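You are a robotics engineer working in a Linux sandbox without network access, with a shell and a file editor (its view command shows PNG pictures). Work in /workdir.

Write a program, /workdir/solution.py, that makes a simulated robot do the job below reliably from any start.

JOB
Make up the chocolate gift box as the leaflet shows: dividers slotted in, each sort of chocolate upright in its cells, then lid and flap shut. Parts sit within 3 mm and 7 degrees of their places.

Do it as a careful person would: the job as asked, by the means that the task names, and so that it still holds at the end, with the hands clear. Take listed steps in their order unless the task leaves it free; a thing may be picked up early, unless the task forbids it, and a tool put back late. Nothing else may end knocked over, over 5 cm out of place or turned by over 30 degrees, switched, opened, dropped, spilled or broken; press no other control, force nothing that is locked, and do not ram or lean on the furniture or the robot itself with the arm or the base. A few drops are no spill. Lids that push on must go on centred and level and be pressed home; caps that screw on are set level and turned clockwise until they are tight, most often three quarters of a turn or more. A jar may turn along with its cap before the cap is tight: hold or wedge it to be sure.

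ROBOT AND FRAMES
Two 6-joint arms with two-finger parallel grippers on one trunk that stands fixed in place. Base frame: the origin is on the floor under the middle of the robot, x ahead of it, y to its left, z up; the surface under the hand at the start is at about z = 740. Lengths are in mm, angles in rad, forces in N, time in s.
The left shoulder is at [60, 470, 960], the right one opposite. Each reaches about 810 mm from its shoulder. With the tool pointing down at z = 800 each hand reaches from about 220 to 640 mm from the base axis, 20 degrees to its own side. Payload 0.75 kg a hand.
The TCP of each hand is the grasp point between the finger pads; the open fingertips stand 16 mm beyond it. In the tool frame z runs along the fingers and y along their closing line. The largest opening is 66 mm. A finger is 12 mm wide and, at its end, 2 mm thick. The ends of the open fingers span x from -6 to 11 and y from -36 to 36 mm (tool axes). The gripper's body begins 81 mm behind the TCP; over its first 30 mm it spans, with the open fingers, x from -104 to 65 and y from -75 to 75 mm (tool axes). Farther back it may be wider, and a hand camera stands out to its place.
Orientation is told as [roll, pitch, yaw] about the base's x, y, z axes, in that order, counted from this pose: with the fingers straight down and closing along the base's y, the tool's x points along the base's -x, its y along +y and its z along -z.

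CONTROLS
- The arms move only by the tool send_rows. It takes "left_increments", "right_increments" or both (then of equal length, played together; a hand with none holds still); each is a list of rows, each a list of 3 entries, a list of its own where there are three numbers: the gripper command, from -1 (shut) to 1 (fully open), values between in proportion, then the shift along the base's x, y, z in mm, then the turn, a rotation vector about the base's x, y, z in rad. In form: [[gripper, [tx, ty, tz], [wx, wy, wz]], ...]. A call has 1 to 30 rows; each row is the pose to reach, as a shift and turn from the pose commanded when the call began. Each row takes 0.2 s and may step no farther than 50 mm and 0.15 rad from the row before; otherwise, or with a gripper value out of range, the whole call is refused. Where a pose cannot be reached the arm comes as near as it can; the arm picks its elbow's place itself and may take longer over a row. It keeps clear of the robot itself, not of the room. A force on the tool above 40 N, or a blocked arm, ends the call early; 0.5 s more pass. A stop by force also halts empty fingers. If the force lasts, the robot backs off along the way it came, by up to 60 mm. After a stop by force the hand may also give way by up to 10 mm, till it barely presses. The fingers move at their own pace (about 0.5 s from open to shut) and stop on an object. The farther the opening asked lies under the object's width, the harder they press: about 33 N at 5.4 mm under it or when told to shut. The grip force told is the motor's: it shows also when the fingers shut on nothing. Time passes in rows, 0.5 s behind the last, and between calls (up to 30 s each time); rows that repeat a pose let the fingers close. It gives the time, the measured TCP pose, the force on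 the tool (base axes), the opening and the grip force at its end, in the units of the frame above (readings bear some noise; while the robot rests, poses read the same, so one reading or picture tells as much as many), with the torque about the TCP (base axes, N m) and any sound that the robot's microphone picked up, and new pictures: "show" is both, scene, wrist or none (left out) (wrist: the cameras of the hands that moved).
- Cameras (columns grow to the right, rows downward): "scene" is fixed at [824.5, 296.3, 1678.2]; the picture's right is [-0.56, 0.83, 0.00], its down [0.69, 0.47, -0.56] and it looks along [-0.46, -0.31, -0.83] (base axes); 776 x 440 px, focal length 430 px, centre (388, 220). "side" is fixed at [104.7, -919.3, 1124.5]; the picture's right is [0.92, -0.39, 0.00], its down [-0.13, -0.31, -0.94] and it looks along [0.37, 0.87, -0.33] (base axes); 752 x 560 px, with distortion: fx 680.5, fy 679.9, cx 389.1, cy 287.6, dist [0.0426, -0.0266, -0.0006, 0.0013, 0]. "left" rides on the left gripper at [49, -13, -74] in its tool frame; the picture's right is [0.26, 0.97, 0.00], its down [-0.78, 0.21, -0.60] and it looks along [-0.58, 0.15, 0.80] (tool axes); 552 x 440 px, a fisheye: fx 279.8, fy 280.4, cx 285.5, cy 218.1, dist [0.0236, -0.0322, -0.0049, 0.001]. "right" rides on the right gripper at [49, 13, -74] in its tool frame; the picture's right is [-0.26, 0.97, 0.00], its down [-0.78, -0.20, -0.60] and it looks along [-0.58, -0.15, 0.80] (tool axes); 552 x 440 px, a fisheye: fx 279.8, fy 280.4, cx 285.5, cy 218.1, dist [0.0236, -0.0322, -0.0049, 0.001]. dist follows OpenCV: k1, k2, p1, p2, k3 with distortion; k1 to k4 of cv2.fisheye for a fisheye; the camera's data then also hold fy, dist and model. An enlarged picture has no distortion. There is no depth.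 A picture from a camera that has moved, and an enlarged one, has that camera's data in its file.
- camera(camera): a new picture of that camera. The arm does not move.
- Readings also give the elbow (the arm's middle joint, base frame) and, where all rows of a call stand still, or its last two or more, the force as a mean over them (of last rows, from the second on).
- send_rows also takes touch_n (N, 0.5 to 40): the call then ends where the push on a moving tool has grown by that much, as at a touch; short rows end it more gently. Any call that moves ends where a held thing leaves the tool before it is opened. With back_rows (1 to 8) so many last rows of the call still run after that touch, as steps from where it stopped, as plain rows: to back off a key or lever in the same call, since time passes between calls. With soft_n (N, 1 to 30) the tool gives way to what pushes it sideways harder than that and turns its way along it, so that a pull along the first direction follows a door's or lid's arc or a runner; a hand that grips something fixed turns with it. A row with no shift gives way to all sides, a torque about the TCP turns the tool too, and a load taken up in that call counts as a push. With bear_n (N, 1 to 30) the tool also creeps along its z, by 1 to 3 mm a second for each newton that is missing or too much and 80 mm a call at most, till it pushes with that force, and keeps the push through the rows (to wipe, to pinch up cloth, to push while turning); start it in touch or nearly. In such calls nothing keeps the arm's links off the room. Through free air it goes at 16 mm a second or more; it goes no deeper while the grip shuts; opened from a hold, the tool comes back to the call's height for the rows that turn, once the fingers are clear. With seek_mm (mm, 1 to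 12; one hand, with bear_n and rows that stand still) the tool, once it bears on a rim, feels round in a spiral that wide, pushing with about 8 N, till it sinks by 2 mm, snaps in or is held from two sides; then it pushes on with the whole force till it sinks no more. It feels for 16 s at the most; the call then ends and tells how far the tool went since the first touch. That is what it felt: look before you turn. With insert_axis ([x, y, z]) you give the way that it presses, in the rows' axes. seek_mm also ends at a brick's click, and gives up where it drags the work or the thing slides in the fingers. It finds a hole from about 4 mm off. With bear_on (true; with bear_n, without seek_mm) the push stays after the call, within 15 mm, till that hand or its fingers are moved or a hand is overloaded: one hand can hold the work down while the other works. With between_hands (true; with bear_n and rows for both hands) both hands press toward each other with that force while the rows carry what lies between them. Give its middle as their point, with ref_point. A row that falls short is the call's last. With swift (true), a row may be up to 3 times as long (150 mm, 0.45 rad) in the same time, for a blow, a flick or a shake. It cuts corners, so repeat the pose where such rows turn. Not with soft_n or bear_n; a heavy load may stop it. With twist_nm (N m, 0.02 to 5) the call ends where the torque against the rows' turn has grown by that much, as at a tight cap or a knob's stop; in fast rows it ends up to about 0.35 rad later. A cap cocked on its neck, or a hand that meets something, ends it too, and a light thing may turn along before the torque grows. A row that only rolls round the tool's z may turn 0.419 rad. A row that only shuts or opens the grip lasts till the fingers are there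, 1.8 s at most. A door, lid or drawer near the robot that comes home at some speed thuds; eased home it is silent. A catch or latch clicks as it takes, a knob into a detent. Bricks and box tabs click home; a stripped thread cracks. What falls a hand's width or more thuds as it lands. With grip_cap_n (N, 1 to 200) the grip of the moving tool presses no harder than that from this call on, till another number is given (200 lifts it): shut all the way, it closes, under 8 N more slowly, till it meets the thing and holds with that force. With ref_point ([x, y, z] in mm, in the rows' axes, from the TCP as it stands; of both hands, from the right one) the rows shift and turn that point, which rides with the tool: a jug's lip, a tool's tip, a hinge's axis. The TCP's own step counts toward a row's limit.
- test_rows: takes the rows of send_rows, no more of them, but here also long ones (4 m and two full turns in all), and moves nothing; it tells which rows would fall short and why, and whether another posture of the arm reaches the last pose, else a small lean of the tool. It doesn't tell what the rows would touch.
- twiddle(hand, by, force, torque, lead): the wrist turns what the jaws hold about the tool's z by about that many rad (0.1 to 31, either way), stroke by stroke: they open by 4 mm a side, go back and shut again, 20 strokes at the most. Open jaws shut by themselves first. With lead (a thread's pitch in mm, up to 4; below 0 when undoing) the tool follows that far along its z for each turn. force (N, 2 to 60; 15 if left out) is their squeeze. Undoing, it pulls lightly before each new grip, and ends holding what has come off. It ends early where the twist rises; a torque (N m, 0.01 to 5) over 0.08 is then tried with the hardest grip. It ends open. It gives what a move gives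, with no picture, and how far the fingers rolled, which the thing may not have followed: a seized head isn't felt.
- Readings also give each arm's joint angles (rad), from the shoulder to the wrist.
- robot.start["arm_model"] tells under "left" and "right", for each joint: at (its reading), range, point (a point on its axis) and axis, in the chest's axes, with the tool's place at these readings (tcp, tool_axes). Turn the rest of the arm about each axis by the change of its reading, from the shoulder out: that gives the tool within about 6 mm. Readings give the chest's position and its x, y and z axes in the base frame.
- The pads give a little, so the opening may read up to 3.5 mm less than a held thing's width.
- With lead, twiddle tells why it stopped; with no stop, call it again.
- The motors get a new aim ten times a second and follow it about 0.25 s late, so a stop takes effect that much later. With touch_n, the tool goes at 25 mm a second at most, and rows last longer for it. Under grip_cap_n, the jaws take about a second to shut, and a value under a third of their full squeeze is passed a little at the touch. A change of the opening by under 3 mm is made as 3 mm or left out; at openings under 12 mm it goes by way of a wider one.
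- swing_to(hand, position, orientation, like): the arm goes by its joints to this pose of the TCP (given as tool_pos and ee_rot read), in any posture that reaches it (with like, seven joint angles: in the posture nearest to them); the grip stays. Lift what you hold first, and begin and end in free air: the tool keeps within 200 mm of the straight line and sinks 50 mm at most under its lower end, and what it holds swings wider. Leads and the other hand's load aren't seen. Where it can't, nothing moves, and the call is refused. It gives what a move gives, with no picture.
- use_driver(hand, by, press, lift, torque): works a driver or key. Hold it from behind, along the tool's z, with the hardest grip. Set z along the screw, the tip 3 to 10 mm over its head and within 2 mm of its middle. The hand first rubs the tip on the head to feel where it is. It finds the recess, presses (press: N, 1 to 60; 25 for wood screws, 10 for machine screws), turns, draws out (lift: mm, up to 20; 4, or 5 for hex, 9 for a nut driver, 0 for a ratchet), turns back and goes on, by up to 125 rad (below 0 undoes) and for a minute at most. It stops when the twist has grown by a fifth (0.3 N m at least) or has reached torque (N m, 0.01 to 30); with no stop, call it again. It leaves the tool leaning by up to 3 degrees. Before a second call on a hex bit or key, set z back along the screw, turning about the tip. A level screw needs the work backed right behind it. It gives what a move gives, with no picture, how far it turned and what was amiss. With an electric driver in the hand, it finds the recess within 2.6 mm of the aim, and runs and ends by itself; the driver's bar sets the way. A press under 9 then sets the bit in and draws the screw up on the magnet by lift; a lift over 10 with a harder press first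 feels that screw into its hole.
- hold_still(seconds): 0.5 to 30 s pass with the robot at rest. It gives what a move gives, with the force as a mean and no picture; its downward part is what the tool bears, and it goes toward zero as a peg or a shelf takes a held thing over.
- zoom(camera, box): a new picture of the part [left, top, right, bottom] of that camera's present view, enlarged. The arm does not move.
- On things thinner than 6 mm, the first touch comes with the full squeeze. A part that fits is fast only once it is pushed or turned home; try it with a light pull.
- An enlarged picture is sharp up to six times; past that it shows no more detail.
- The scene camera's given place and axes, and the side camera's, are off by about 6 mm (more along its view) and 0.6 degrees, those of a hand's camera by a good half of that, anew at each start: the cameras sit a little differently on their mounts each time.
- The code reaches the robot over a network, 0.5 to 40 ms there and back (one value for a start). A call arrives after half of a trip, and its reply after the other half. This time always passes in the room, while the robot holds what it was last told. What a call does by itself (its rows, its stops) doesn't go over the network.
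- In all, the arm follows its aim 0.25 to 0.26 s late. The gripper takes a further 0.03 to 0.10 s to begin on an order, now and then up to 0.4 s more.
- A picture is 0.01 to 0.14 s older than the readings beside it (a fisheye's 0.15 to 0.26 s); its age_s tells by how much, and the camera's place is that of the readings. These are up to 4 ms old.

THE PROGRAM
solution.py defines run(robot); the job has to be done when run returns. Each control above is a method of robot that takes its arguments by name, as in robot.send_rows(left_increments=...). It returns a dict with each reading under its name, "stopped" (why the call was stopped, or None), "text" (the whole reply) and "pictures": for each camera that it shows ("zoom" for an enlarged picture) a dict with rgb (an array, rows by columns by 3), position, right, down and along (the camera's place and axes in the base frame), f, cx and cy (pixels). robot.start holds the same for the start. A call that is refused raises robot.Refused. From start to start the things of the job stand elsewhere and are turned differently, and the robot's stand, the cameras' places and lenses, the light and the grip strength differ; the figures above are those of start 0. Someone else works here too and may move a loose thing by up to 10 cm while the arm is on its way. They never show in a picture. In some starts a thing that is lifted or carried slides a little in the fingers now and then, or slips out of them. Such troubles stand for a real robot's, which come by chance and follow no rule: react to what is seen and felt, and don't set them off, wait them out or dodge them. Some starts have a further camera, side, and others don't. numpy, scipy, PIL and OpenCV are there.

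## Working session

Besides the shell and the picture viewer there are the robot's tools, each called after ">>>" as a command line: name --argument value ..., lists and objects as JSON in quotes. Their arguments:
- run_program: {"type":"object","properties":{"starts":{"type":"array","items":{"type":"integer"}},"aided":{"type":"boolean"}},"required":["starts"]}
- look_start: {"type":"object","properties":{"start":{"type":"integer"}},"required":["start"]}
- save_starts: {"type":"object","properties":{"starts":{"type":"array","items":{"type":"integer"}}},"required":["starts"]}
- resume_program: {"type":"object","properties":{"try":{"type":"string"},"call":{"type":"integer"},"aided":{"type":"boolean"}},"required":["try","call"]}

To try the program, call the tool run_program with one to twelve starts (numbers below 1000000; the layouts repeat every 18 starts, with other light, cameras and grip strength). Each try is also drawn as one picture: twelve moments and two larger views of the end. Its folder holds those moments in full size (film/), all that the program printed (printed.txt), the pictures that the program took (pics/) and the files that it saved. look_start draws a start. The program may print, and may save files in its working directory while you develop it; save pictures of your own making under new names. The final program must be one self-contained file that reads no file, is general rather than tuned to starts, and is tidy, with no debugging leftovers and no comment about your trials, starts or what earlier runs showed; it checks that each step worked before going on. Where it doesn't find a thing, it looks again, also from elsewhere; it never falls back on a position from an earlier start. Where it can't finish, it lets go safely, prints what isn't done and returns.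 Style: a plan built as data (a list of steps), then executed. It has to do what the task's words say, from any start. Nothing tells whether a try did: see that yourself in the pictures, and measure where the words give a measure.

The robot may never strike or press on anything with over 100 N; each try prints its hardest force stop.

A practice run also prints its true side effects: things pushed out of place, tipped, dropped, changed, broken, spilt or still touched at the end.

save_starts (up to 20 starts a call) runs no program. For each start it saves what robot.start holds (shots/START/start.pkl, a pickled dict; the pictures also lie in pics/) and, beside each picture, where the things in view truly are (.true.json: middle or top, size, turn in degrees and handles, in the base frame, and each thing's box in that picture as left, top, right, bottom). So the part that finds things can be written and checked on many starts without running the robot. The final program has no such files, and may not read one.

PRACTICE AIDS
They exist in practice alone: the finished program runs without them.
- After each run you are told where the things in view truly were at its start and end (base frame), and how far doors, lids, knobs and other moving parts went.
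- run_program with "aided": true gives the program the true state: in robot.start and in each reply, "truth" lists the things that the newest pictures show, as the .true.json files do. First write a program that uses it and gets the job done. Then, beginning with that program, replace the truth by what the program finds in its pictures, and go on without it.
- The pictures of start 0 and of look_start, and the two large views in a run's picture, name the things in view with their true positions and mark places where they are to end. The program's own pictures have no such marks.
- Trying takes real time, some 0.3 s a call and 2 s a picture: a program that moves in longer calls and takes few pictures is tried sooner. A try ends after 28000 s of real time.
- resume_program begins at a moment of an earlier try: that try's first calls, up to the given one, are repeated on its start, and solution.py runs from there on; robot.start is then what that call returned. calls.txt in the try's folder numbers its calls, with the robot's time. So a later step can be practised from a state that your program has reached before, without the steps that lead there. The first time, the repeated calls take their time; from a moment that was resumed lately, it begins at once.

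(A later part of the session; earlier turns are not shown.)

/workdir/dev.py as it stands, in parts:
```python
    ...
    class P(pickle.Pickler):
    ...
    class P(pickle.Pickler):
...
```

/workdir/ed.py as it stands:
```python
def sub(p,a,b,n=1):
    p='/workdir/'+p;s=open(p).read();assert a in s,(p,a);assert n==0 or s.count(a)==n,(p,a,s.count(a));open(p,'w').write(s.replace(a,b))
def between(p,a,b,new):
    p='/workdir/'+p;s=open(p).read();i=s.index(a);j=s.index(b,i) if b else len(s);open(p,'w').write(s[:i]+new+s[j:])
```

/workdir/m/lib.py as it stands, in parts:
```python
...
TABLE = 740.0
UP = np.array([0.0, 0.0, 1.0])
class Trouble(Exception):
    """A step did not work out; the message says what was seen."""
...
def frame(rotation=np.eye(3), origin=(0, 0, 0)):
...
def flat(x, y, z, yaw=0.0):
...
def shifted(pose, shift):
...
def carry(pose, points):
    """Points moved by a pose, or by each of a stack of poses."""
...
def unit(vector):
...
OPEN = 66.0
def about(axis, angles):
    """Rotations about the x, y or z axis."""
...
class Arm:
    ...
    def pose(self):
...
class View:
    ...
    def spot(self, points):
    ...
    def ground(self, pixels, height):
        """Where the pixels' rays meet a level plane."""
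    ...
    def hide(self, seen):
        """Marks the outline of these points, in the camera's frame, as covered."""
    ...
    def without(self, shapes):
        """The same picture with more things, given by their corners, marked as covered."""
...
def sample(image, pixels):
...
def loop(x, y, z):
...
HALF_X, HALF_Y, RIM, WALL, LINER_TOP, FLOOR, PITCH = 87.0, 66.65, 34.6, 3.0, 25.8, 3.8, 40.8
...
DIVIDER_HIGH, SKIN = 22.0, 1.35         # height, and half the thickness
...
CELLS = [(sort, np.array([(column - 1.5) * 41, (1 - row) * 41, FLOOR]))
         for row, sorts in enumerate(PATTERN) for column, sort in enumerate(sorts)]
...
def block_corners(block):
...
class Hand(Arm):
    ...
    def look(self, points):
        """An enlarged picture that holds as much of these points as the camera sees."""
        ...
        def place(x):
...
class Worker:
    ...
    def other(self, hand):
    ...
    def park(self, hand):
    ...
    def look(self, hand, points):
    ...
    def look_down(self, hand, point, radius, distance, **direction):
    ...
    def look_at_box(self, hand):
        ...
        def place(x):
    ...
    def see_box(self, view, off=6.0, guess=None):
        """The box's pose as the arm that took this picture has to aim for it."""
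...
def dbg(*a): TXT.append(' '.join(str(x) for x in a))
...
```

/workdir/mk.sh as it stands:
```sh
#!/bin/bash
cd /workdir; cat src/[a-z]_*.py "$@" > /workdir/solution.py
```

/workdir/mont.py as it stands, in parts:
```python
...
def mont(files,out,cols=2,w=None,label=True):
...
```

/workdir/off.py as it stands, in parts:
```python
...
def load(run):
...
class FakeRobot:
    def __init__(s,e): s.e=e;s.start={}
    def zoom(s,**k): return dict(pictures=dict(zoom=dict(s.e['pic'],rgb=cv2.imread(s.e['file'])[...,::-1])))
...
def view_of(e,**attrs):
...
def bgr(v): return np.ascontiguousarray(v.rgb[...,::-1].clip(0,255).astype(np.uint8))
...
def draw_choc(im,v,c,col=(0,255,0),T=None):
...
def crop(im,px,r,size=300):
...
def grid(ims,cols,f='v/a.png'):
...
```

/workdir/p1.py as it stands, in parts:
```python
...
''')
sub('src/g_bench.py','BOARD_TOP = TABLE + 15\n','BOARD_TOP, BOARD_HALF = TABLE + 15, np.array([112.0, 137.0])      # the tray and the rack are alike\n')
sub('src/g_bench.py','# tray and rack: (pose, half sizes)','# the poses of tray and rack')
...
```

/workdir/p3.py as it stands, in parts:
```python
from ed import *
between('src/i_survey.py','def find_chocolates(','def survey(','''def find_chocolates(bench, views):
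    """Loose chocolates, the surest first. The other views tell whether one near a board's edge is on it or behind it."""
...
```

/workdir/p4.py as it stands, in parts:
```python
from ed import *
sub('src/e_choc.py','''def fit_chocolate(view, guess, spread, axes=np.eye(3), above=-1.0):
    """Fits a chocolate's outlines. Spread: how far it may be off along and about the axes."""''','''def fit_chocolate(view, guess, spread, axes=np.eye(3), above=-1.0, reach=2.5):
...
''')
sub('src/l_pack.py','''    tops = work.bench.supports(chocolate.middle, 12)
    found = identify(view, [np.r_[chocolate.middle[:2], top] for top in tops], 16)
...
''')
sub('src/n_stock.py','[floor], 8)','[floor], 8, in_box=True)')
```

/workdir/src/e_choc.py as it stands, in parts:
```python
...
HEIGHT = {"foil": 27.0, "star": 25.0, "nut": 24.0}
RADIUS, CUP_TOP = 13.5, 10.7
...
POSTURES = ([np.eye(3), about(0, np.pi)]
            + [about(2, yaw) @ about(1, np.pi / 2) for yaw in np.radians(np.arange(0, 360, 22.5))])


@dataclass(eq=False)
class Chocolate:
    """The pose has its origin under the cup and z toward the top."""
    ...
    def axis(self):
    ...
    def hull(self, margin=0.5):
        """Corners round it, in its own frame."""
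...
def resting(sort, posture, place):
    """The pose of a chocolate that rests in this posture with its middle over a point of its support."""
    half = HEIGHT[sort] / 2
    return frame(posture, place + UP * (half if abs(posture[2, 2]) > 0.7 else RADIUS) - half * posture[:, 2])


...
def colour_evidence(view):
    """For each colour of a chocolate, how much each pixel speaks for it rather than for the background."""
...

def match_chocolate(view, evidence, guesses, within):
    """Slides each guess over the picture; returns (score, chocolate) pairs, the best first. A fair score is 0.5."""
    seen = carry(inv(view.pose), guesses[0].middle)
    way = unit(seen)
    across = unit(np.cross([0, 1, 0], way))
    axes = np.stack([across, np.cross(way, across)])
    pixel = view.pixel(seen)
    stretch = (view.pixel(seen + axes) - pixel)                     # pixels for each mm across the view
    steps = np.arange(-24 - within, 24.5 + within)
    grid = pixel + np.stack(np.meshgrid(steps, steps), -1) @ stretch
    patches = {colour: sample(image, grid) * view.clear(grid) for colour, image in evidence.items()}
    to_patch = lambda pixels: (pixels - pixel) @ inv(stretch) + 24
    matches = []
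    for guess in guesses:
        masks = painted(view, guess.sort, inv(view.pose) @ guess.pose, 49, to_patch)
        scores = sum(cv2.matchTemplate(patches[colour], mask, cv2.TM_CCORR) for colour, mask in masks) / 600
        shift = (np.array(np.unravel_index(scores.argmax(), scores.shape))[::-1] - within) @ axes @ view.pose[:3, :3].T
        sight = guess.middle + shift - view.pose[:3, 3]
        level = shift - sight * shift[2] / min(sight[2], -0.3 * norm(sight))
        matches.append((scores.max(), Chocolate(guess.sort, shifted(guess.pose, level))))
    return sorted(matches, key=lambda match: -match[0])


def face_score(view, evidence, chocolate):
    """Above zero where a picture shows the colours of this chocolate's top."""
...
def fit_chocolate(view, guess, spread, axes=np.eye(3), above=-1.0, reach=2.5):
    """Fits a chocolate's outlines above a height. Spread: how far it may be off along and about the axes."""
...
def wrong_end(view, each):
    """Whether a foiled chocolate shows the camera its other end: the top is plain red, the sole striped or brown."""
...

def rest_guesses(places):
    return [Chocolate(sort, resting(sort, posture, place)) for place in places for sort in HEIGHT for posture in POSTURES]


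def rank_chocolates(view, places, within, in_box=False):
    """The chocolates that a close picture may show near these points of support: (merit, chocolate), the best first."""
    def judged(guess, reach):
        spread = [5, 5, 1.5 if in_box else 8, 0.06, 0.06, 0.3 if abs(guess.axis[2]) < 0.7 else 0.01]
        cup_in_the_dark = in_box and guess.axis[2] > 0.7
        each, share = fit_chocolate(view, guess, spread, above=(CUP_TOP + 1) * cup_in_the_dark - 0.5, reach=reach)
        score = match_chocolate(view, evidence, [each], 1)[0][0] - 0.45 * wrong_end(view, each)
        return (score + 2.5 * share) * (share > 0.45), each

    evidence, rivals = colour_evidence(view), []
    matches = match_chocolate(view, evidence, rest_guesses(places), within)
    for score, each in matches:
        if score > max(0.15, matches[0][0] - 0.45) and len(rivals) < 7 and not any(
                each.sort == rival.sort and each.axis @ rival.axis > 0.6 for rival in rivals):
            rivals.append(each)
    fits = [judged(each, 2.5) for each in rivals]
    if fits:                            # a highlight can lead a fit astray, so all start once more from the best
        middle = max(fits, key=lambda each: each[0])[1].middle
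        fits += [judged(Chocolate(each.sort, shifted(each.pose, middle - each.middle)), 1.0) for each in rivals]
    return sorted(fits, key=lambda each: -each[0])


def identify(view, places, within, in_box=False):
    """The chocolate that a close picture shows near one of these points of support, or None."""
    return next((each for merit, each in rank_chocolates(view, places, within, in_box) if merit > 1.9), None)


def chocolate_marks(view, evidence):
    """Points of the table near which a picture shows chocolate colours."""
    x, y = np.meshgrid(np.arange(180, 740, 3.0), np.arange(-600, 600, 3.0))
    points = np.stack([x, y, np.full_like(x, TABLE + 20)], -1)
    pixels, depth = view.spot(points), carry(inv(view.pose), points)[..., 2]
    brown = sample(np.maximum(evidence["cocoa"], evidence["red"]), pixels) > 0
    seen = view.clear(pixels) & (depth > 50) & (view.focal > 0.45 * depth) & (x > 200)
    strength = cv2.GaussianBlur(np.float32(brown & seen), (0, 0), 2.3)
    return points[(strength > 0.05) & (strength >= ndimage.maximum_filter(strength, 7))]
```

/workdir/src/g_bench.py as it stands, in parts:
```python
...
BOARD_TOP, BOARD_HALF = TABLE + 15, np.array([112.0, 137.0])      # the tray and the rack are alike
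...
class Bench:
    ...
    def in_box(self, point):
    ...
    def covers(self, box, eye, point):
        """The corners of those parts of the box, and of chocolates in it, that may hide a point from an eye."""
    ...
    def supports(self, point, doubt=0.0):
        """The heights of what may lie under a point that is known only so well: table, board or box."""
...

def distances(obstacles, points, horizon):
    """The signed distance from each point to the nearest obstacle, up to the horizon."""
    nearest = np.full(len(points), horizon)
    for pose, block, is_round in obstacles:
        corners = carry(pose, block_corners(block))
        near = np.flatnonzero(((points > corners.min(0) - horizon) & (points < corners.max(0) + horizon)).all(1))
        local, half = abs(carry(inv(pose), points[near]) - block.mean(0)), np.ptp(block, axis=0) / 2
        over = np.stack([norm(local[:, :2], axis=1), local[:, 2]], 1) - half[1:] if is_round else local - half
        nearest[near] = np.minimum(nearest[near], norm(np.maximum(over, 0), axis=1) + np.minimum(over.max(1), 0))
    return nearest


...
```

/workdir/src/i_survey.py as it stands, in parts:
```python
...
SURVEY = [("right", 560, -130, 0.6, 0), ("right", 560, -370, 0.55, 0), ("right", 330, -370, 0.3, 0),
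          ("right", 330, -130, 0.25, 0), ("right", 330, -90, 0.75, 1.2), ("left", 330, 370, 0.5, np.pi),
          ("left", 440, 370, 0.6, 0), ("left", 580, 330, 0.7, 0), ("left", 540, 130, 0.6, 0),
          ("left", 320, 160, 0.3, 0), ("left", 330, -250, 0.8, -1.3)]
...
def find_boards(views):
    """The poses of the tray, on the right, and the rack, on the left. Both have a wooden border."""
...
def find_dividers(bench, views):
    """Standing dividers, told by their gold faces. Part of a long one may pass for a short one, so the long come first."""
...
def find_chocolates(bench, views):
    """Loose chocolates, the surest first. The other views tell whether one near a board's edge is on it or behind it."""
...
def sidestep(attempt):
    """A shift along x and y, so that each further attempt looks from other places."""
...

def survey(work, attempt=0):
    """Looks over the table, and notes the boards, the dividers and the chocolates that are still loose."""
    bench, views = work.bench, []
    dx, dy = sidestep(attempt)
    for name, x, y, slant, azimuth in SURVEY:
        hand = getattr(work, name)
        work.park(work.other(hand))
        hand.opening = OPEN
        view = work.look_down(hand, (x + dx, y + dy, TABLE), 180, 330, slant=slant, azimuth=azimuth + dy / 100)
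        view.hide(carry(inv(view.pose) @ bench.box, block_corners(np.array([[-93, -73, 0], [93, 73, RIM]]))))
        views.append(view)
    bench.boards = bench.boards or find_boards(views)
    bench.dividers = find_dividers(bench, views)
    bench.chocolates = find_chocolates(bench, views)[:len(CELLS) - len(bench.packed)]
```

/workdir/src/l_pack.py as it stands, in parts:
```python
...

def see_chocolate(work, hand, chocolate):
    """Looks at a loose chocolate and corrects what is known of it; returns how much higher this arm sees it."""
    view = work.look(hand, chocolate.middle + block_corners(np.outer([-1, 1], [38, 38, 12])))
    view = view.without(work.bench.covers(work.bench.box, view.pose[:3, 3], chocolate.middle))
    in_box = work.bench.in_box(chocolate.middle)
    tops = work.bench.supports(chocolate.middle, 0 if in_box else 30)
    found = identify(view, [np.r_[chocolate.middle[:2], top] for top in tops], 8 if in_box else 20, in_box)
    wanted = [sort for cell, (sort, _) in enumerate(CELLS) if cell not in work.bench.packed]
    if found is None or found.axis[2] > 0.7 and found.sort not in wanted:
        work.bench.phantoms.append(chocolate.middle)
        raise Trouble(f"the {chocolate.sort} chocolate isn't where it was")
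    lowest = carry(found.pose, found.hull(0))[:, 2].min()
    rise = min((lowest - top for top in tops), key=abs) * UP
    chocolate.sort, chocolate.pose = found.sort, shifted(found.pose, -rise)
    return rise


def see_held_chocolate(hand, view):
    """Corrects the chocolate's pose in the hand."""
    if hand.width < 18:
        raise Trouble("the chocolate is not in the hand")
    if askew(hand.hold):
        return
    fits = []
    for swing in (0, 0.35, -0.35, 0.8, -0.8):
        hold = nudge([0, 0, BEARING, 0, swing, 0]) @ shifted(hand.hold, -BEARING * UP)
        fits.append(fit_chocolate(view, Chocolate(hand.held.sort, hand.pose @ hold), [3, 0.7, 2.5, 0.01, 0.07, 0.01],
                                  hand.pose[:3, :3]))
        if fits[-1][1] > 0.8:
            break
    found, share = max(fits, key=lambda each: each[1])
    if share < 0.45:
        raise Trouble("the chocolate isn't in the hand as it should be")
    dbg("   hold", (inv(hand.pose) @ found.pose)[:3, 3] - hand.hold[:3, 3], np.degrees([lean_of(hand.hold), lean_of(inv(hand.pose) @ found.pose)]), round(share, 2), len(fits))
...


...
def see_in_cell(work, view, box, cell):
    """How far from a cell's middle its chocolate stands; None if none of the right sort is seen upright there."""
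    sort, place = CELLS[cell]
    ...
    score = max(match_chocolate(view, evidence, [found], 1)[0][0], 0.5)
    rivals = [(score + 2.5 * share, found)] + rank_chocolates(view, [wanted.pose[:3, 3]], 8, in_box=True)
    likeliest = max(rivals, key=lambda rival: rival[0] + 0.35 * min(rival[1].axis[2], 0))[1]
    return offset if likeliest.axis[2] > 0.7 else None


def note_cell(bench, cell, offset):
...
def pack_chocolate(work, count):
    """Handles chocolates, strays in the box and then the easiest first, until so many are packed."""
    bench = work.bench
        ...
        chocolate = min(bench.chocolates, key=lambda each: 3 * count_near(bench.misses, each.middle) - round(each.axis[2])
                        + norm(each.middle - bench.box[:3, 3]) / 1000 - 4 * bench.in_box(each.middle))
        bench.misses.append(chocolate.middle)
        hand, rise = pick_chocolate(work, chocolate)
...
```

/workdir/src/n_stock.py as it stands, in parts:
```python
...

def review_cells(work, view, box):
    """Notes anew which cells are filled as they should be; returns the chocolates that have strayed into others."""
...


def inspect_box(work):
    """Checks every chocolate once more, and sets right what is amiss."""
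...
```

```bash
cd /workdir && ./mk.sh dev.py e13.py e20.py r.py
```

```text
(no output)
```

>>> resume_program --try "039_start61" --call 341 --aided true

```text
start 61: the program crashed; ended at 668 s after 16 calls; force stops 0; side effects: none; picture: runs/042_start61/film.png
truly, at the start (base frame, mm): chocolate gift box middle [411.0, 27.0, 757.0], turned -92.0 degrees; long divider middle [539.0, 335.0, 766.0], turned -66.0 degrees; long divider middle [501.0, 318.0, 766.0], turned -66.0 degrees; short divider middle [463.0, 301.0, 766.0], turned -66.0 degrees; short divider middle [424.0, 284.0, 766.0], turned -66.0 degrees; short divider middle [386.0, 267.0, 766.0], turned -66.0 degrees; foiled chocolate middle [531.0, -444.0, 754.0], turned 176.0 degrees; star chocolate middle [366.0, -371.0, 767.0], turned 128.0 degrees; nut chocolate middle [355.0, -286.0, 767.0], turned -92.0 degrees; star chocolate middle [488.0, -63.0, 752.0], turned -157.0 degrees; nut chocolate middle [559.0, -180.0, 767.0], turned 143.0 degrees; foiled chocolate middle [314.0, -336.0, 753.0], turned 82.0 degrees; foiled chocolate middle [596.0, -358.0, 753.0], turned -90.0 degrees; nut chocolate middle [520.0, -357.0, 767.0], turned 107.0 degrees; star chocolate middle [458.0, -298.0, 767.0], turned -93.0 degrees; nut chocolate middle [413.0, -217.0, 767.0], turned -102.0 degrees
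truly, at the end (base frame, mm): 
Traceback (most recent call last):
  File "solution.py", line 2470, in run
    T=w.right.robot.last['truth'];B=[t for t in T if 'box' in t['name']][0];P=flat(*B['centre'][:2],TABLE,np.radians(B['yaw']))
                                    ~~~~~~~~~~~~~~~~~~~~~~~~~~~~~~~~~~~~^^^
IndexError: list index out of range
```

```bash
cd /workdir && R=$(ls runs | tail -1); grep 'DROP\|!!' runs/$R/dbg.txt | cut -c1-400; python3 - <<E
exec(open('off.py').read())
d=load('$R');fs=[e['file'] for e in d['LOG'] if 'look_into_box' in e['stack']];os.system('python3 mont.py v/a.png 4 420 '+' '.join(fs))
E
```

```text
(no output)
```

View /workdir/v/a.png

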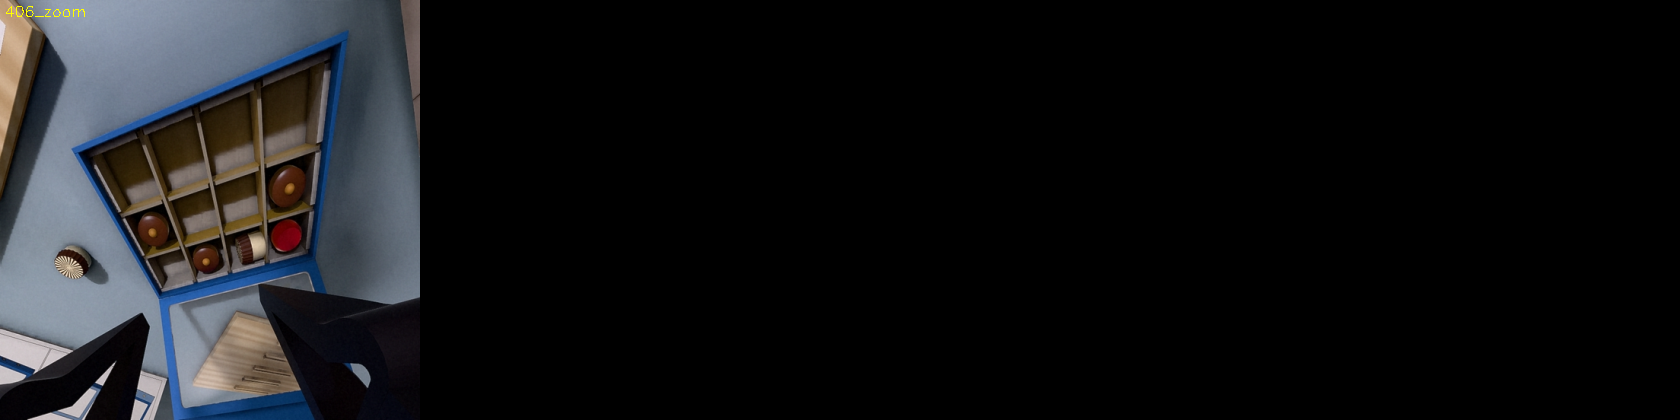

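```bash
cd /workdir && python3 - <<'E'
from ed import *
sub('e20.py',"T=w.right.robot.last['truth'];B=[t for t in T if 'box' in t['name']][0];P=flat(*B['centre'][:2],TABLE,np.radians(B['yaw']))","T=robot.camera(camera='scene')['truth'];P=b.box;B=dict(centre=P[:3,3])")
E
./mk.sh dev.py e13.py e20.py r.py
```

```text
(no output)
```

>>> resume_program --try "039_start61" --call 341 --aided true

```text
start 61: the program ran to its end; ended at 887 s after 118 calls; force stops 0; side effects: none; picture: runs/043_start61/film.png
truly, at the start (base frame, mm): chocolate gift box middle [411.0, 27.0, 757.0], turned -92.0 degrees; long divider middle [539.0, 335.0, 766.0], turned -66.0 degrees; long divider middle [501.0, 318.0, 766.0], turned -66.0 degrees; short divider middle [463.0, 301.0, 766.0], turned -66.0 degrees; short divider middle [424.0, 284.0, 766.0], turned -66.0 degrees; short divider middle [386.0, 267.0, 766.0], turned -66.0 degrees; foiled chocolate middle [531.0, -444.0, 754.0], turned 176.0 degrees; star chocolate middle [366.0, -371.0, 767.0], turned 128.0 degrees; nut chocolate middle [355.0, -286.0, 767.0], turned -92.0 degrees; star chocolate middle [488.0, -63.0, 752.0], turned -157.0 degrees; nut chocolate middle [559.0, -180.0, 767.0], turned 143.0 degrees; foiled chocolate middle [314.0, -336.0, 753.0], turned 82.0 degrees; foiled chocolate middle [596.0, -358.0, 753.0], turned -90.0 degrees; nut chocolate middle [520.0, -357.0, 767.0], turned 107.0 degrees; star chocolate middle [458.0, -298.0, 767.0], turned -93.0 degrees; nut chocolate middle [413.0, -217.0, 767.0], turned -102.0 degrees
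truly, at the end (base frame, mm): chocolate gift box middle [344.0, 11.0, 757.0], turned -30.0 degrees; long divider middle [334.0, -7.0, 755.0], turned -30.0 degrees; long divider middle [354.0, 28.0, 755.0], turned -30.0 degrees; short divider middle [309.0, 31.0, 755.0], turned -120.0 degrees; short divider middle [379.0, -10.0, 755.0], turned -120.0 degrees; short divider middle [344.0, 11.0, 755.0], turned 60.0 degrees; foiled chocolate middle [270.0, 10.0, 758.0], turned -25.0 degrees; star chocolate middle [362.0, -25.0, 778.0], turned 55.0 degrees; nut chocolate middle [397.0, -20.0, 756.0], turned -92.0 degrees; star chocolate middle [330.0, 15.0, 756.0], turned -62.0 degrees; nut chocolate middle [291.0, 41.0, 756.0], turned 99.0 degrees; foiled chocolate middle [372.0, -57.0, 757.0], turned 128.0 degrees; foiled chocolate middle [322.0, 49.0, 779.0], turned 4.0 degrees; nut chocolate middle [294.0, 61.0, 779.0], turned -95.0 degrees; star chocolate middle [343.0, 61.0, 757.0], turned 58.0 degrees; nut chocolate middle [384.0, 36.0, 756.0], turned -41.0 degrees
```

```bash
cd /workdir && R=$(ls runs | tail -1); grep 'DROP\|!!' runs/$R/dbg.txt | cut -c1-400; python3 - <<E
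exec(open('off.py').read())
d=load('$R');fs=[e['file'] for e in d['LOG'] if 'look_into_box' in e['stack']];os.system('python3 mont.py v/a.png 4 420 '+' '.join(fs))
E
```

```text
DROP star [ 3.8 29.8] []
DROP foil [ 63.2 -27.2] []
DROP star [ 45.2 -18. ] []
DROP nut [-65.8  12.8] []
DROP foil [-23.8  15.8] []
DROP star [ -6.1 -43. ] []
DROP foil [-41.7 -31.3] []
DROP star [-30.7 -11. ] [('foi', [-66.0, -42.0, 18.0], 90), ('sta', [31.0, -27.0, 38.0], 0), ('sta', [-16.0, -8.0, 16.0], 180), ('foi', [55.0, -50.0, 17.0], 89), ('foi', [-40.0, 18.0, 39.0], 92), ('nut', [-70.0, 15.0, 39.0], 10), ('sta', [-28.0, 39.0, 17.0], 94)]
```

View /workdir/v/a.png

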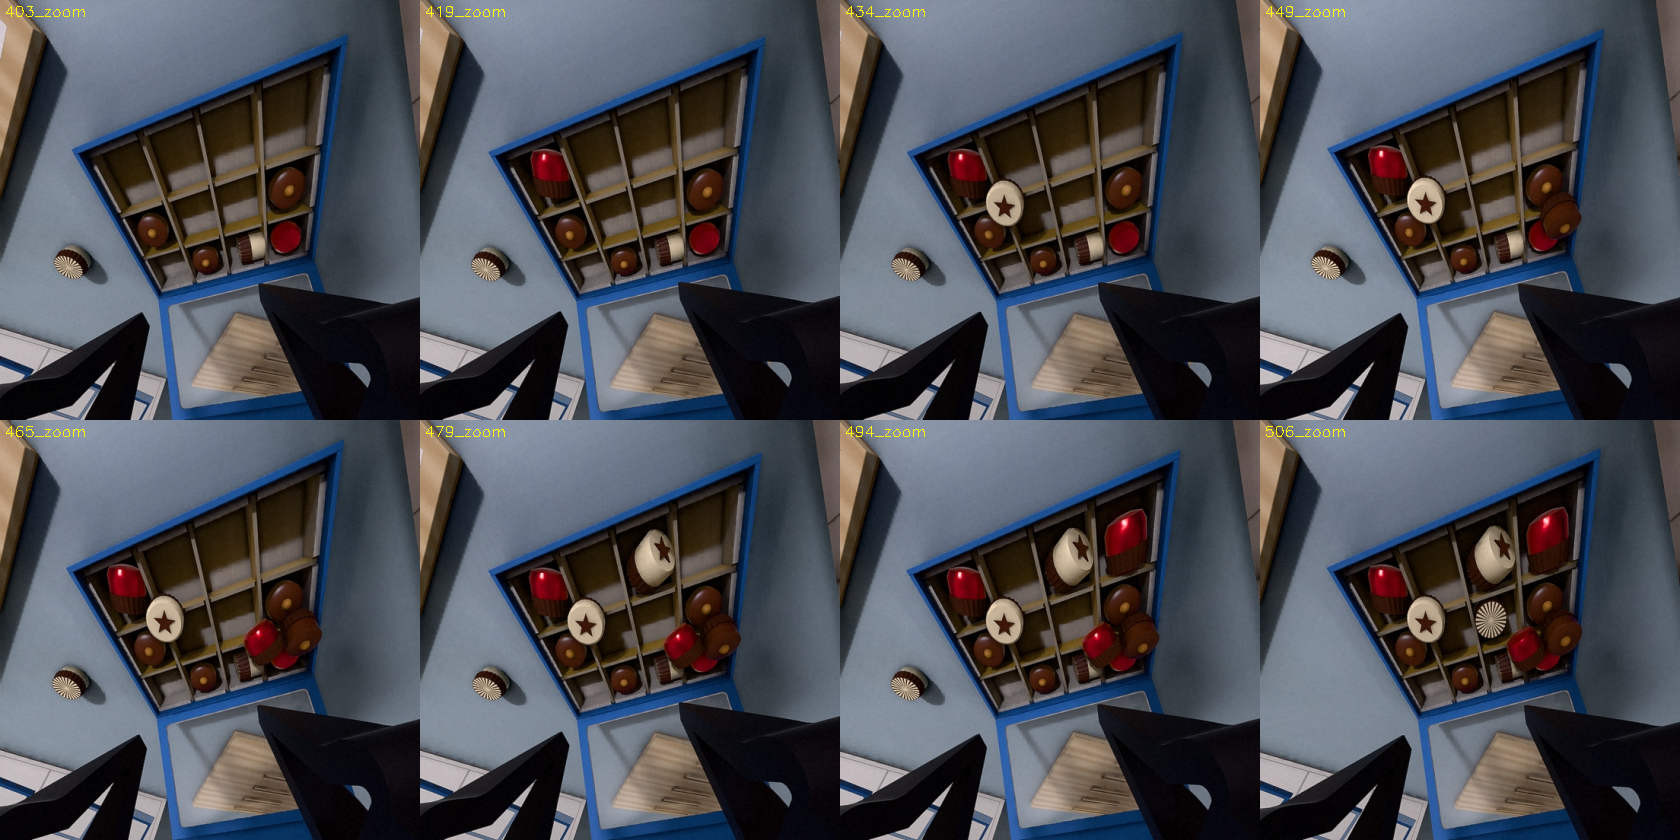

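```bash
cd /workdir && cp -r src src_040 && python3 - <<'E'
from ed import *
p='src/e_choc.py'
sub(p,'''            + [about(2, yaw) @ about(1, np.pi / 2) for yaw in np.radians(np.arange(0, 360, 22.5))])
''','''            + [about(2, yaw) @ about(1, np.pi / 2) for yaw in np.radians(np.arange(0, 360, 22.5))])
WEDGED = [about(2, yaw) @ about(1, tilt) for yaw in np.radians(np.arange(0, 360, 30)) for tilt in (0.85, 2.3)]
''')
sub(p,'''    return frame(posture, place + UP * (half if abs(posture[2, 2]) > 0.7 else RADIUS) - half * posture[:, 2])''',
'''    return frame(posture, place + UP * (half * abs(posture[2, 2]) + RADIUS * norm(posture[:2, 2])) - half * posture[:, 2])''')
between(p,'def rest_guesses','    evidence, rivals = colour_evidence','''def deeply_coloured(view, each):
    """Whether a chocolate's outline holds true cocoa or red, or a star's face; a cell in shadow is merely brownish."""
    inside = np.zeros(view.hidden.shape, np.uint8)
    cv2.fillConvexPoly(inside, cv2.convexHull(view.spot(carry(each.pose, each.hull(-1))).astype(np.int32)), 1)
    ruddy = view.ruddy[(inside > 0) & (view.hidden == 0)]
    return len(ruddy) > 0.3 * inside.sum() and (
        np.mean(ruddy > 0.48) > 0.15 or each.sort == "star" and face_score(view, colour_evidence(view), each) > 0.1)


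def rest_guesses(places, postures=POSTURES):
    return [Chocolate(sort, resting(sort, posture, place)) for place in places for sort in HEIGHT for posture in postures]


def rank_chocolates(view, guesses, within, height, tilt=0.06, in_cell=False):
    """The chocolates that a close picture may show near these guesses: (merit, chocolate), the best first.

    The guesses may be off by so much across the view, in height and in tilt.
    """
    def judged(guess, reach):
        spread = [5, 5, height, tilt, tilt, 0.3 if abs(guess.axis[2]) < 0.7 else 0.01]
        cup_in_the_dark = in_cell and guess.axis[2] > 0.7
        each, share = fit_chocolate(view, guess, spread, above=(CUP_TOP + 1) * cup_in_the_dark - 0.5, reach=reach)
        score = match_chocolate(view, evidence, [each], 1)[0][0] - 0.45 * wrong_end(view, each)
        return (score + 2.5 * share) * (share > 0.45), each

''')
sub(p,'match_chocolate(view, evidence, rest_guesses(places), within)','match_chocolate(view, evidence, guesses, within)')
between(p,'def identify(','def chocolate_marks','''def likeliest(rivals):
    """The best of (merit, chocolate) pairs, or None if none is good enough."""
    merit, each = max(rivals, key=lambda rival: rival[0], default=(0, None))
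    return each if merit > 1.9 else None


''')
p='src/l_pack.py'
between(p,'def see_chocolate(','def see_held_chocolate','''def rank_strays(bench, view, box, point):
    """The chocolates that may have fallen into a cell or on to the dividers, in line of sight with a point."""
    rivals, eye = [], view.pose[:3, 3]
    for level, postures in ((FLOOR, POSTURES + WEDGED), (FLOOR + DIVIDER_HIGH, POSTURES)):
        middle = view.ground(view.spot(point), box[2, 3] + level + RADIUS)
        part = view.without(bench.covers(box, eye, middle))
        rivals += [(merit, each) for merit, each in rank_chocolates(
            part, rest_guesses([middle - RADIUS * UP], postures), 10, 3, 0.12, level == FLOOR) if deeply_coloured(part, each)]
    packed = [carry(box, each.middle) for each in bench.packed.values()]
    return [(merit, each) for merit, each in rivals if apart(each.middle, packed, eye, 8)]


def see_chocolate(work, hand, chocolate):
    """Looks at a loose chocolate and corrects what is known of it; returns how much higher this arm sees it."""
    bench = work.bench
    if bench.in_box(chocolate.middle):
        view, local = work.look_at_box(hand), carry(inv(bench.box), chocolate.middle)
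        box = work.see_box(view)
        found = likeliest(rank_strays(bench, view, box, carry(box, local)))
        rises = [carry(box, local)[2] - chocolate.middle[2]]
    else:
        view = work.look(hand, chocolate.middle + block_corners(np.outer([-1, 1], [38, 38, 12])))
        view = view.without(bench.covers(bench.box, view.pose[:3, 3], chocolate.middle))
        tops = [top for top in bench.supports(chocolate.middle, 30) if top in (TABLE, BOARD_TOP)]
        found = likeliest(rank_chocolates(view, rest_guesses([np.r_[chocolate.middle[:2], top] for top in tops]), 20, 8))
        rises = found and carry(found.pose, found.hull(0))[:, 2].min() - np.array(tops)
    wanted = [sort for cell, (sort, _) in enumerate(CELLS) if cell not in bench.packed]
    if found is None or found.axis[2] > 0.7 and found.sort not in wanted:
        bench.phantoms.append(chocolate.middle)
        raise Trouble(f"the {chocolate.sort} chocolate isn't where it was")
    rise = min(rises, key=abs) * UP
    chocolate.sort, chocolate.pose = found.sort, shifted(found.pose, -rise)
    return rise


''')
sub(p,'''rank_chocolates(view, [wanted.pose[:3, 3]], 8, in_box=True)
    likeliest = max(rivals, key=lambda rival: rival[0] + 0.35 * min(rival[1].axis[2], 0))[1]
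    return offset if likeliest.axis[2] > 0.7 else None''','''rank_chocolates(view, rest_guesses([wanted.pose[:3, 3]]), 8, 1.5, in_cell=True)
    best = max(rivals, key=lambda rival: rival[0] + 0.35 * min(rival[1].axis[2], 0))[1]
    return offset if best.axis[2] > 0.7 else None''')
sub(p,'''                        + norm(each.middle - bench.box[:3, 3]) / 1000 - 4 * bench.in_box(each.middle))''',
'''                        + norm(each.middle - bench.box[:3, 3]) / 1000
                        - bench.in_box(each.middle) * (3 + (each.middle[2] - TABLE) / 15))''')
sub(p,'strays in the box and then the easiest first','strays in the box from the top down and then the easiest first')
p='src/g_bench.py'
sub(p,'''def distances(obstacles''','''def apart(point, others, eye, gap):
    """Whether an eye sees a point clear of other points, by so much at their distance."""
    return all(norm(np.cross(other - eye, unit(point - eye))) > gap for other in others)


def distances(obstacles''')
p='src/n_stock.py'
between(p,'def review_cells','def inspect_box','''def find_strays(bench, view, box):
    """The chocolates that have fallen into the box, told by the colours that the packed ones don't account for."""
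    rest = view.without([carry(box @ each.pose, each.hull(1.5)) for each in bench.packed.values()])
    x, y = np.meshgrid(np.arange(-HALF_X, HALF_X, 1.0), np.arange(-HALF_Y, HALF_Y, 1.0))
    points = carry(box, np.stack([x, y, np.full_like(x, RIM - 5)], -1))
    strength = cv2.GaussianBlur(sample(np.float32((rest.ruddy > 0.48) & (rest.hidden == 0)), view.spot(points)), (0, 0), 7)
    marks = points[(strength > 0.03) & (strength >= ndimage.maximum_filter(strength, 25))]
    rivals, strays = [rival for mark in marks for rival in rank_strays(bench, view, box, mark)], []
    while likeliest(rivals):
        strays.append(likeliest(rivals))
        rivals = [(merit, each) for merit, each in rivals if apart(each.middle, [strays[-1].middle], view.pose[:3, 3], 17)]
    dbg("   strays", len(marks), [(each.sort, carry(inv(box), each.middle), each.axis) for each in strays])
    return [Chocolate(each.sort, bench.box @ inv(box) @ each.pose) for each in strays]


def review_cells(work, view, box):
    """Notes anew which cells are filled as they should be; returns the chocolates in the box that are out of place."""
    for cell in range(len(CELLS)):
        note_cell(work.bench, cell, see_in_cell(work, view, box, cell))
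    return find_strays(work.bench, view, box)


''')
p='src/i_survey.py'
between(p,'def survey(',None,'''def wall_sights(work):
    """Where to look for what lies close by the box's walls; behind it, the sight has to pass under the lid."""
    for x, y, slant in ((0, -HALF_Y - 20, 0.3), (HALF_X + 20, 0, 0.3), (-HALF_X - 20, 0, 0.3), (0, HALF_Y + 20, 0.9)):
        point = carry(work.bench.box, [x, y, 0])
        inward = work.bench.box[:3, 3] - point
        hand = min(work.hands, key=lambda hand: norm(point - 1.5 * inward - hand.shoulder))
        yield hand.name, *point[:2], slant, np.arctan2(inward[1], inward[0])


def survey(work, attempt=0):
    """Looks over the table, and notes the boards, the dividers and the chocolates that are still loose."""
    bench, views = work.bench, []
    dx, dy = sidestep(attempt)
    for name, x, y, slant, azimuth in sorted([*SURVEY, *wall_sights(work)], key=lambda sight: sight[0] == "left"):
        hand = getattr(work, name)
        work.park(work.other(hand))
        hand.opening = OPEN
        view = work.look_down(hand, (x + dx, y + dy, TABLE), 180, 330, slant=slant, azimuth=azimuth + dy / 100)
        view.hide(carry(inv(view.pose) @ bench.box, loop(HALF_X + 6, HALF_Y + 6, RIM)))
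        views.append(view)
    bench.boards = bench.boards or find_boards(views)
    bench.dividers = find_dividers(bench, views)
    bench.chocolates = find_chocolates(bench, views)[:len(CELLS) - len(bench.packed)]
''')
E
grep -n "identify(" src/*.py; cat > t84.py <<'E'
exec(open('off.py').read())
d=load('043_start61');ims=[]
for e in d['LOG']:
    if 'look_into_box' not in e['stack']: continue
    w,h,v=view_of(e);box=w.see_box(v,10);t=time.time();S=review_cells(w,v,box)
    print(sorted(w.bench.packed),round(time.time()-t),TXT[-1][:12],[(c.sort,carry(inv(w.bench.box),c.middle).round().astype(int).tolist(),round(np.degrees(np.arccos(c.axis[2])))) for c in S])
    im=bgr(v)
    for c in S: draw_choc(im,v,Chocolate(c.sort,box@inv(w.bench.box)@c.pose))
    ims.append(crop(im,v.spot(carry(box,[0,0,20]))-[0,20],170,420))
grid(ims,4)
E
python3 t84.py
```

```text
Traceback (most recent call last):
  File "/workdir/t84.py", line 5, in <module>
    w,h,v=view_of(e);box=w.see_box(v,10);t=time.time();S=review_cells(w,v,box)
                                                         ~~~~~~~~~~~~^^^^^^^^^
  File "m/lib.py", line 2283, in review_cells
    note_cell(work.bench, cell, see_in_cell(work, view, box, cell))
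                                ~~~~~~~~~~~^^^^^^^^^^^^^^^^^^^^^^^
  File "m/lib.py", line 2039, in see_in_cell
    dbg("   placed", cell, sort, offset, round(share, 2), round(face_score(view, evidence, found), 2), truth_near(work.left, found.middle))
                                                                                                       ~~~~~~~~~~^^^^^^^^^^^^^^^^^^^^^^^^^
  File "m/lib.py", line 2428, in truth_near
    T=h.robot.last.get('truth') or [];T=[t for t in T if t['name'].endswith('chocolate') and norm(np.array(t['centre'])-p)<30]
      ^^^^^^^^^^^^
AttributeError: 'FakeRobot' object has no attribute 'last'
```

View /workdir/v/a.png

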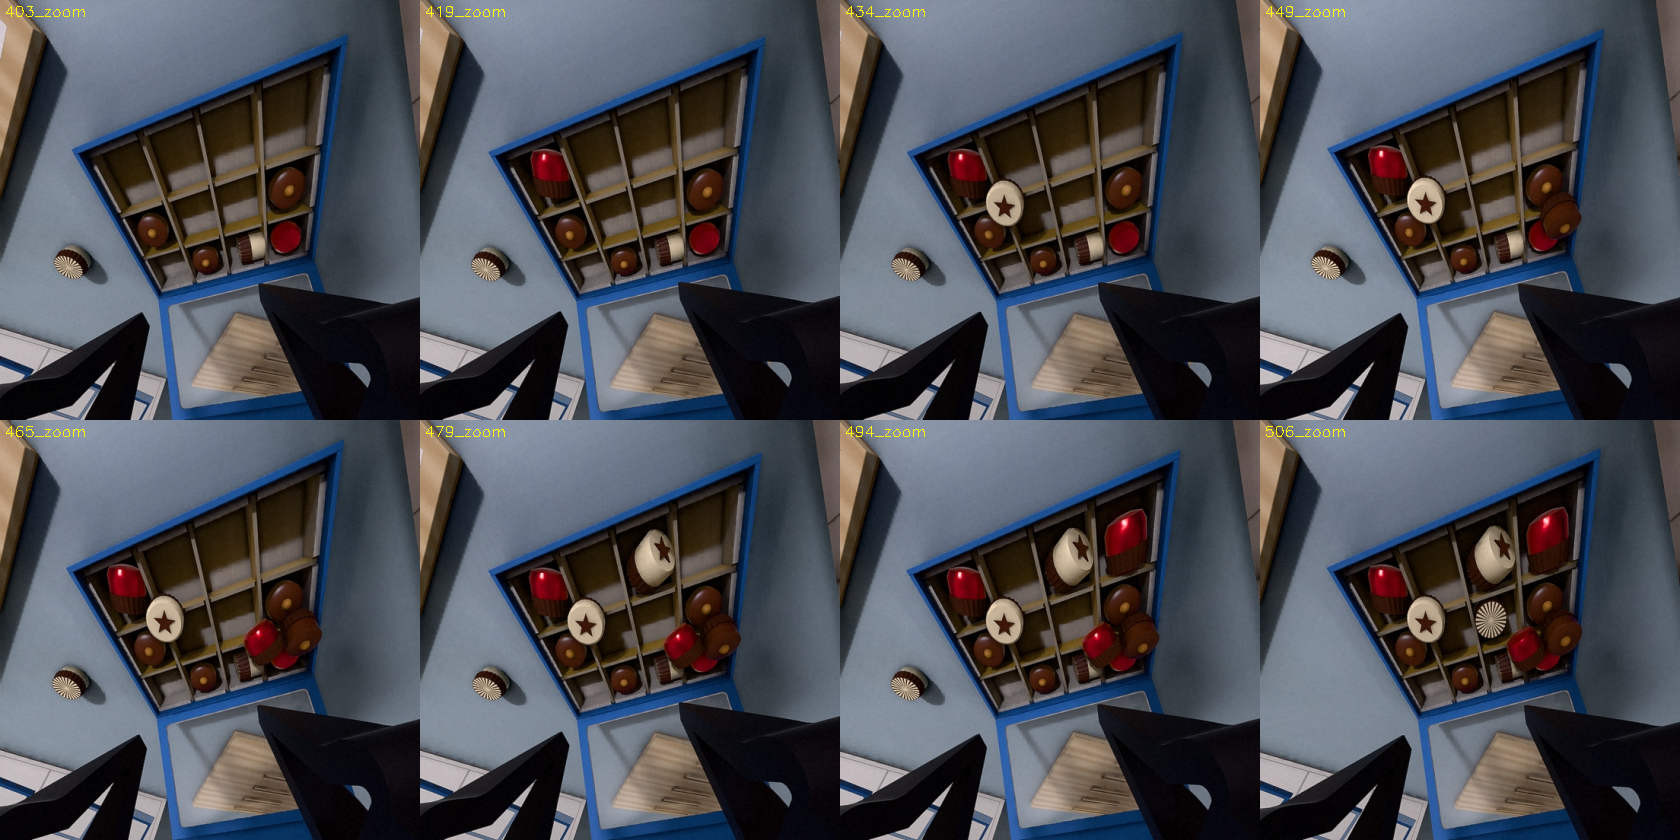

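```bash
cd /workdir && sed -i "s/def __init__(s,e): s.e=e;s.start={}/def __init__(s,e): s.e=e;s.start={};s.last={}/" off.py && python3 t84.py
```

```text
[0, 2, 4, 7] 5    strays 9  [('star', [-26, 38, 22], 92), ('nut', [46, 6, 23], 53)]
[0, 2, 4, 7] 4    strays 8  [('foil', [57, -44, 20], 91), ('star', [-26, 38, 23], 92)]
[0, 2, 4, 7] 4    strays 7  [('foil', [56, -45, 23], 90), ('star', [-26, 39, 22], 92)]
[0, 2, 4, 7] 4    strays 7  [('foil', [56, -45, 23], 90), ('star', [-27, 44, 16], 93)]
[0, 2, 4, 7] 4    strays 7  [('foil', [56, -45, 22], 90), ('foil', [-38, 17, 40], 100)]
[0, 2, 4, 7] 4    strays 6  [('foil', [56, -45, 24], 90), ('foil', [-37, 17, 40], 101), ('star', [-22, -39, 24], 52)]
[0, 2, 4, 7] 4    strays 7  [('foil', [-37, 17, 39], 101), ('foil', [57, -44, 20], 92), ('foil', [-63, -38, 23], 90), ('star', [-22, -39, 24], 52)]
[0, 2, 4, 7] 4    strays 6  [('foil', [56, -45, 23], 90), ('foil', [-38, 21, 41], 93), ('foil', [-63, -38, 22], 90), ('star', [-22, -39, 24], 53)]
```

```bash
cd /workdir && cat > t85.py <<'E'
exec(open('off.py').read())
d=load('043_start61');ims=[]
es=[e for e in d['LOG'] if 'look_into_box' in e['stack']]
for e in (es[0],es[3],es[7]):
    w,h,v=view_of(e);box=w.see_box(v,10);bench=w.bench;review_cells(w,v,box)
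    rest = v.without([carry(box @ each.pose, each.hull(1.5)) for each in bench.packed.values()])
    im=bgr(v);m=(v.ruddy>.48);im2=im.copy();im2[m]=(0,255,0);im2[rest.hidden>0]//=2
    ims+=[crop(i,v.spot(carry(box,[0,0,20]))-[0,20],170,560) for i in(im2,)]
    print({k:(c.pose[:2,3]-CELLS[k][1][:2]).round(1) for k,c in bench.packed.items()})
for p in ([31,-27,38],[-70,15,39],[-16,-8,16]):
    R=[];eye=v.pose[:3,3]
    for level, postures in ((FLOOR, POSTURES + WEDGED), (FLOOR + DIVIDER_HIGH, POSTURES)):
        middle = v.ground(v.spot(carry(box,p)), box[2, 3] + level + RADIUS);part = v.without(bench.covers(box, eye, middle))
        r=rank_chocolates(part, rest_guesses([middle - RADIUS * UP], postures), 10, 1.5, 0.12, level == FLOOR)
        print(p,level,[(round(float(m),2),c.sort,carry(inv(box),c.middle).round().astype(int).tolist(),round(np.degrees(np.arccos(c.axis[2]))),bool(deeply_coloured(part,c))) for m,c in r[:3]])
grid(ims,3)
E
python3 t85.py
```

```text
{0: array([-0.5,  0.7]), 2: array([1.5, 0.5]), 4: array([ 0.5, -0.5]), 7: array([ 0.2, -0.3])}
{0: array([-0.1,  0.9]), 2: array([1.5, 0.5]), 4: array([ 0.4, -0.5]), 7: array([ 0.3, -0.3])}
{0: array([-0.1,  1.5]), 2: array([1.6, 0.5]), 4: array([ 0.4, -0.4]), 7: array([ 0.2, -0.3])}
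[31, -27, 38] 3.8 []
[31, -27, 38] 25.8 [(2.41, 'star', [33, -22, 40], 1, True), (2.41, 'star', [34, -22, 40], 1, True)]
[-70, 15, 39] 3.8 [(2.09, 'foil', [-69, 28, 22], 136, True), (2.07, 'foil', [-69, 27, 22], 137, True), (1.48, 'foil', [-67, 26, 22], 127, True)]
[-70, 15, 39] 25.8 [(2.89, 'nut', [-68, 18, 41], 10, True), (2.83, 'nut', [-69, 19, 40], 10, True), (2.4, 'foil', [-70, 22, 38], 160, True)]
[-16, -8, 16] 3.8 [(2.39, 'star', [-14, -3, 16], 172, False), (2.29, 'star', [-14, -3, 15], 177, False), (1.89, 'star', [-15, -4, 15], 44, False)]
[-16, -8, 16] 25.8 [(1.94, 'star', [-13, -9, 35], 172, False), (1.84, 'star', [-13, -9, 36], 170, False)]
```

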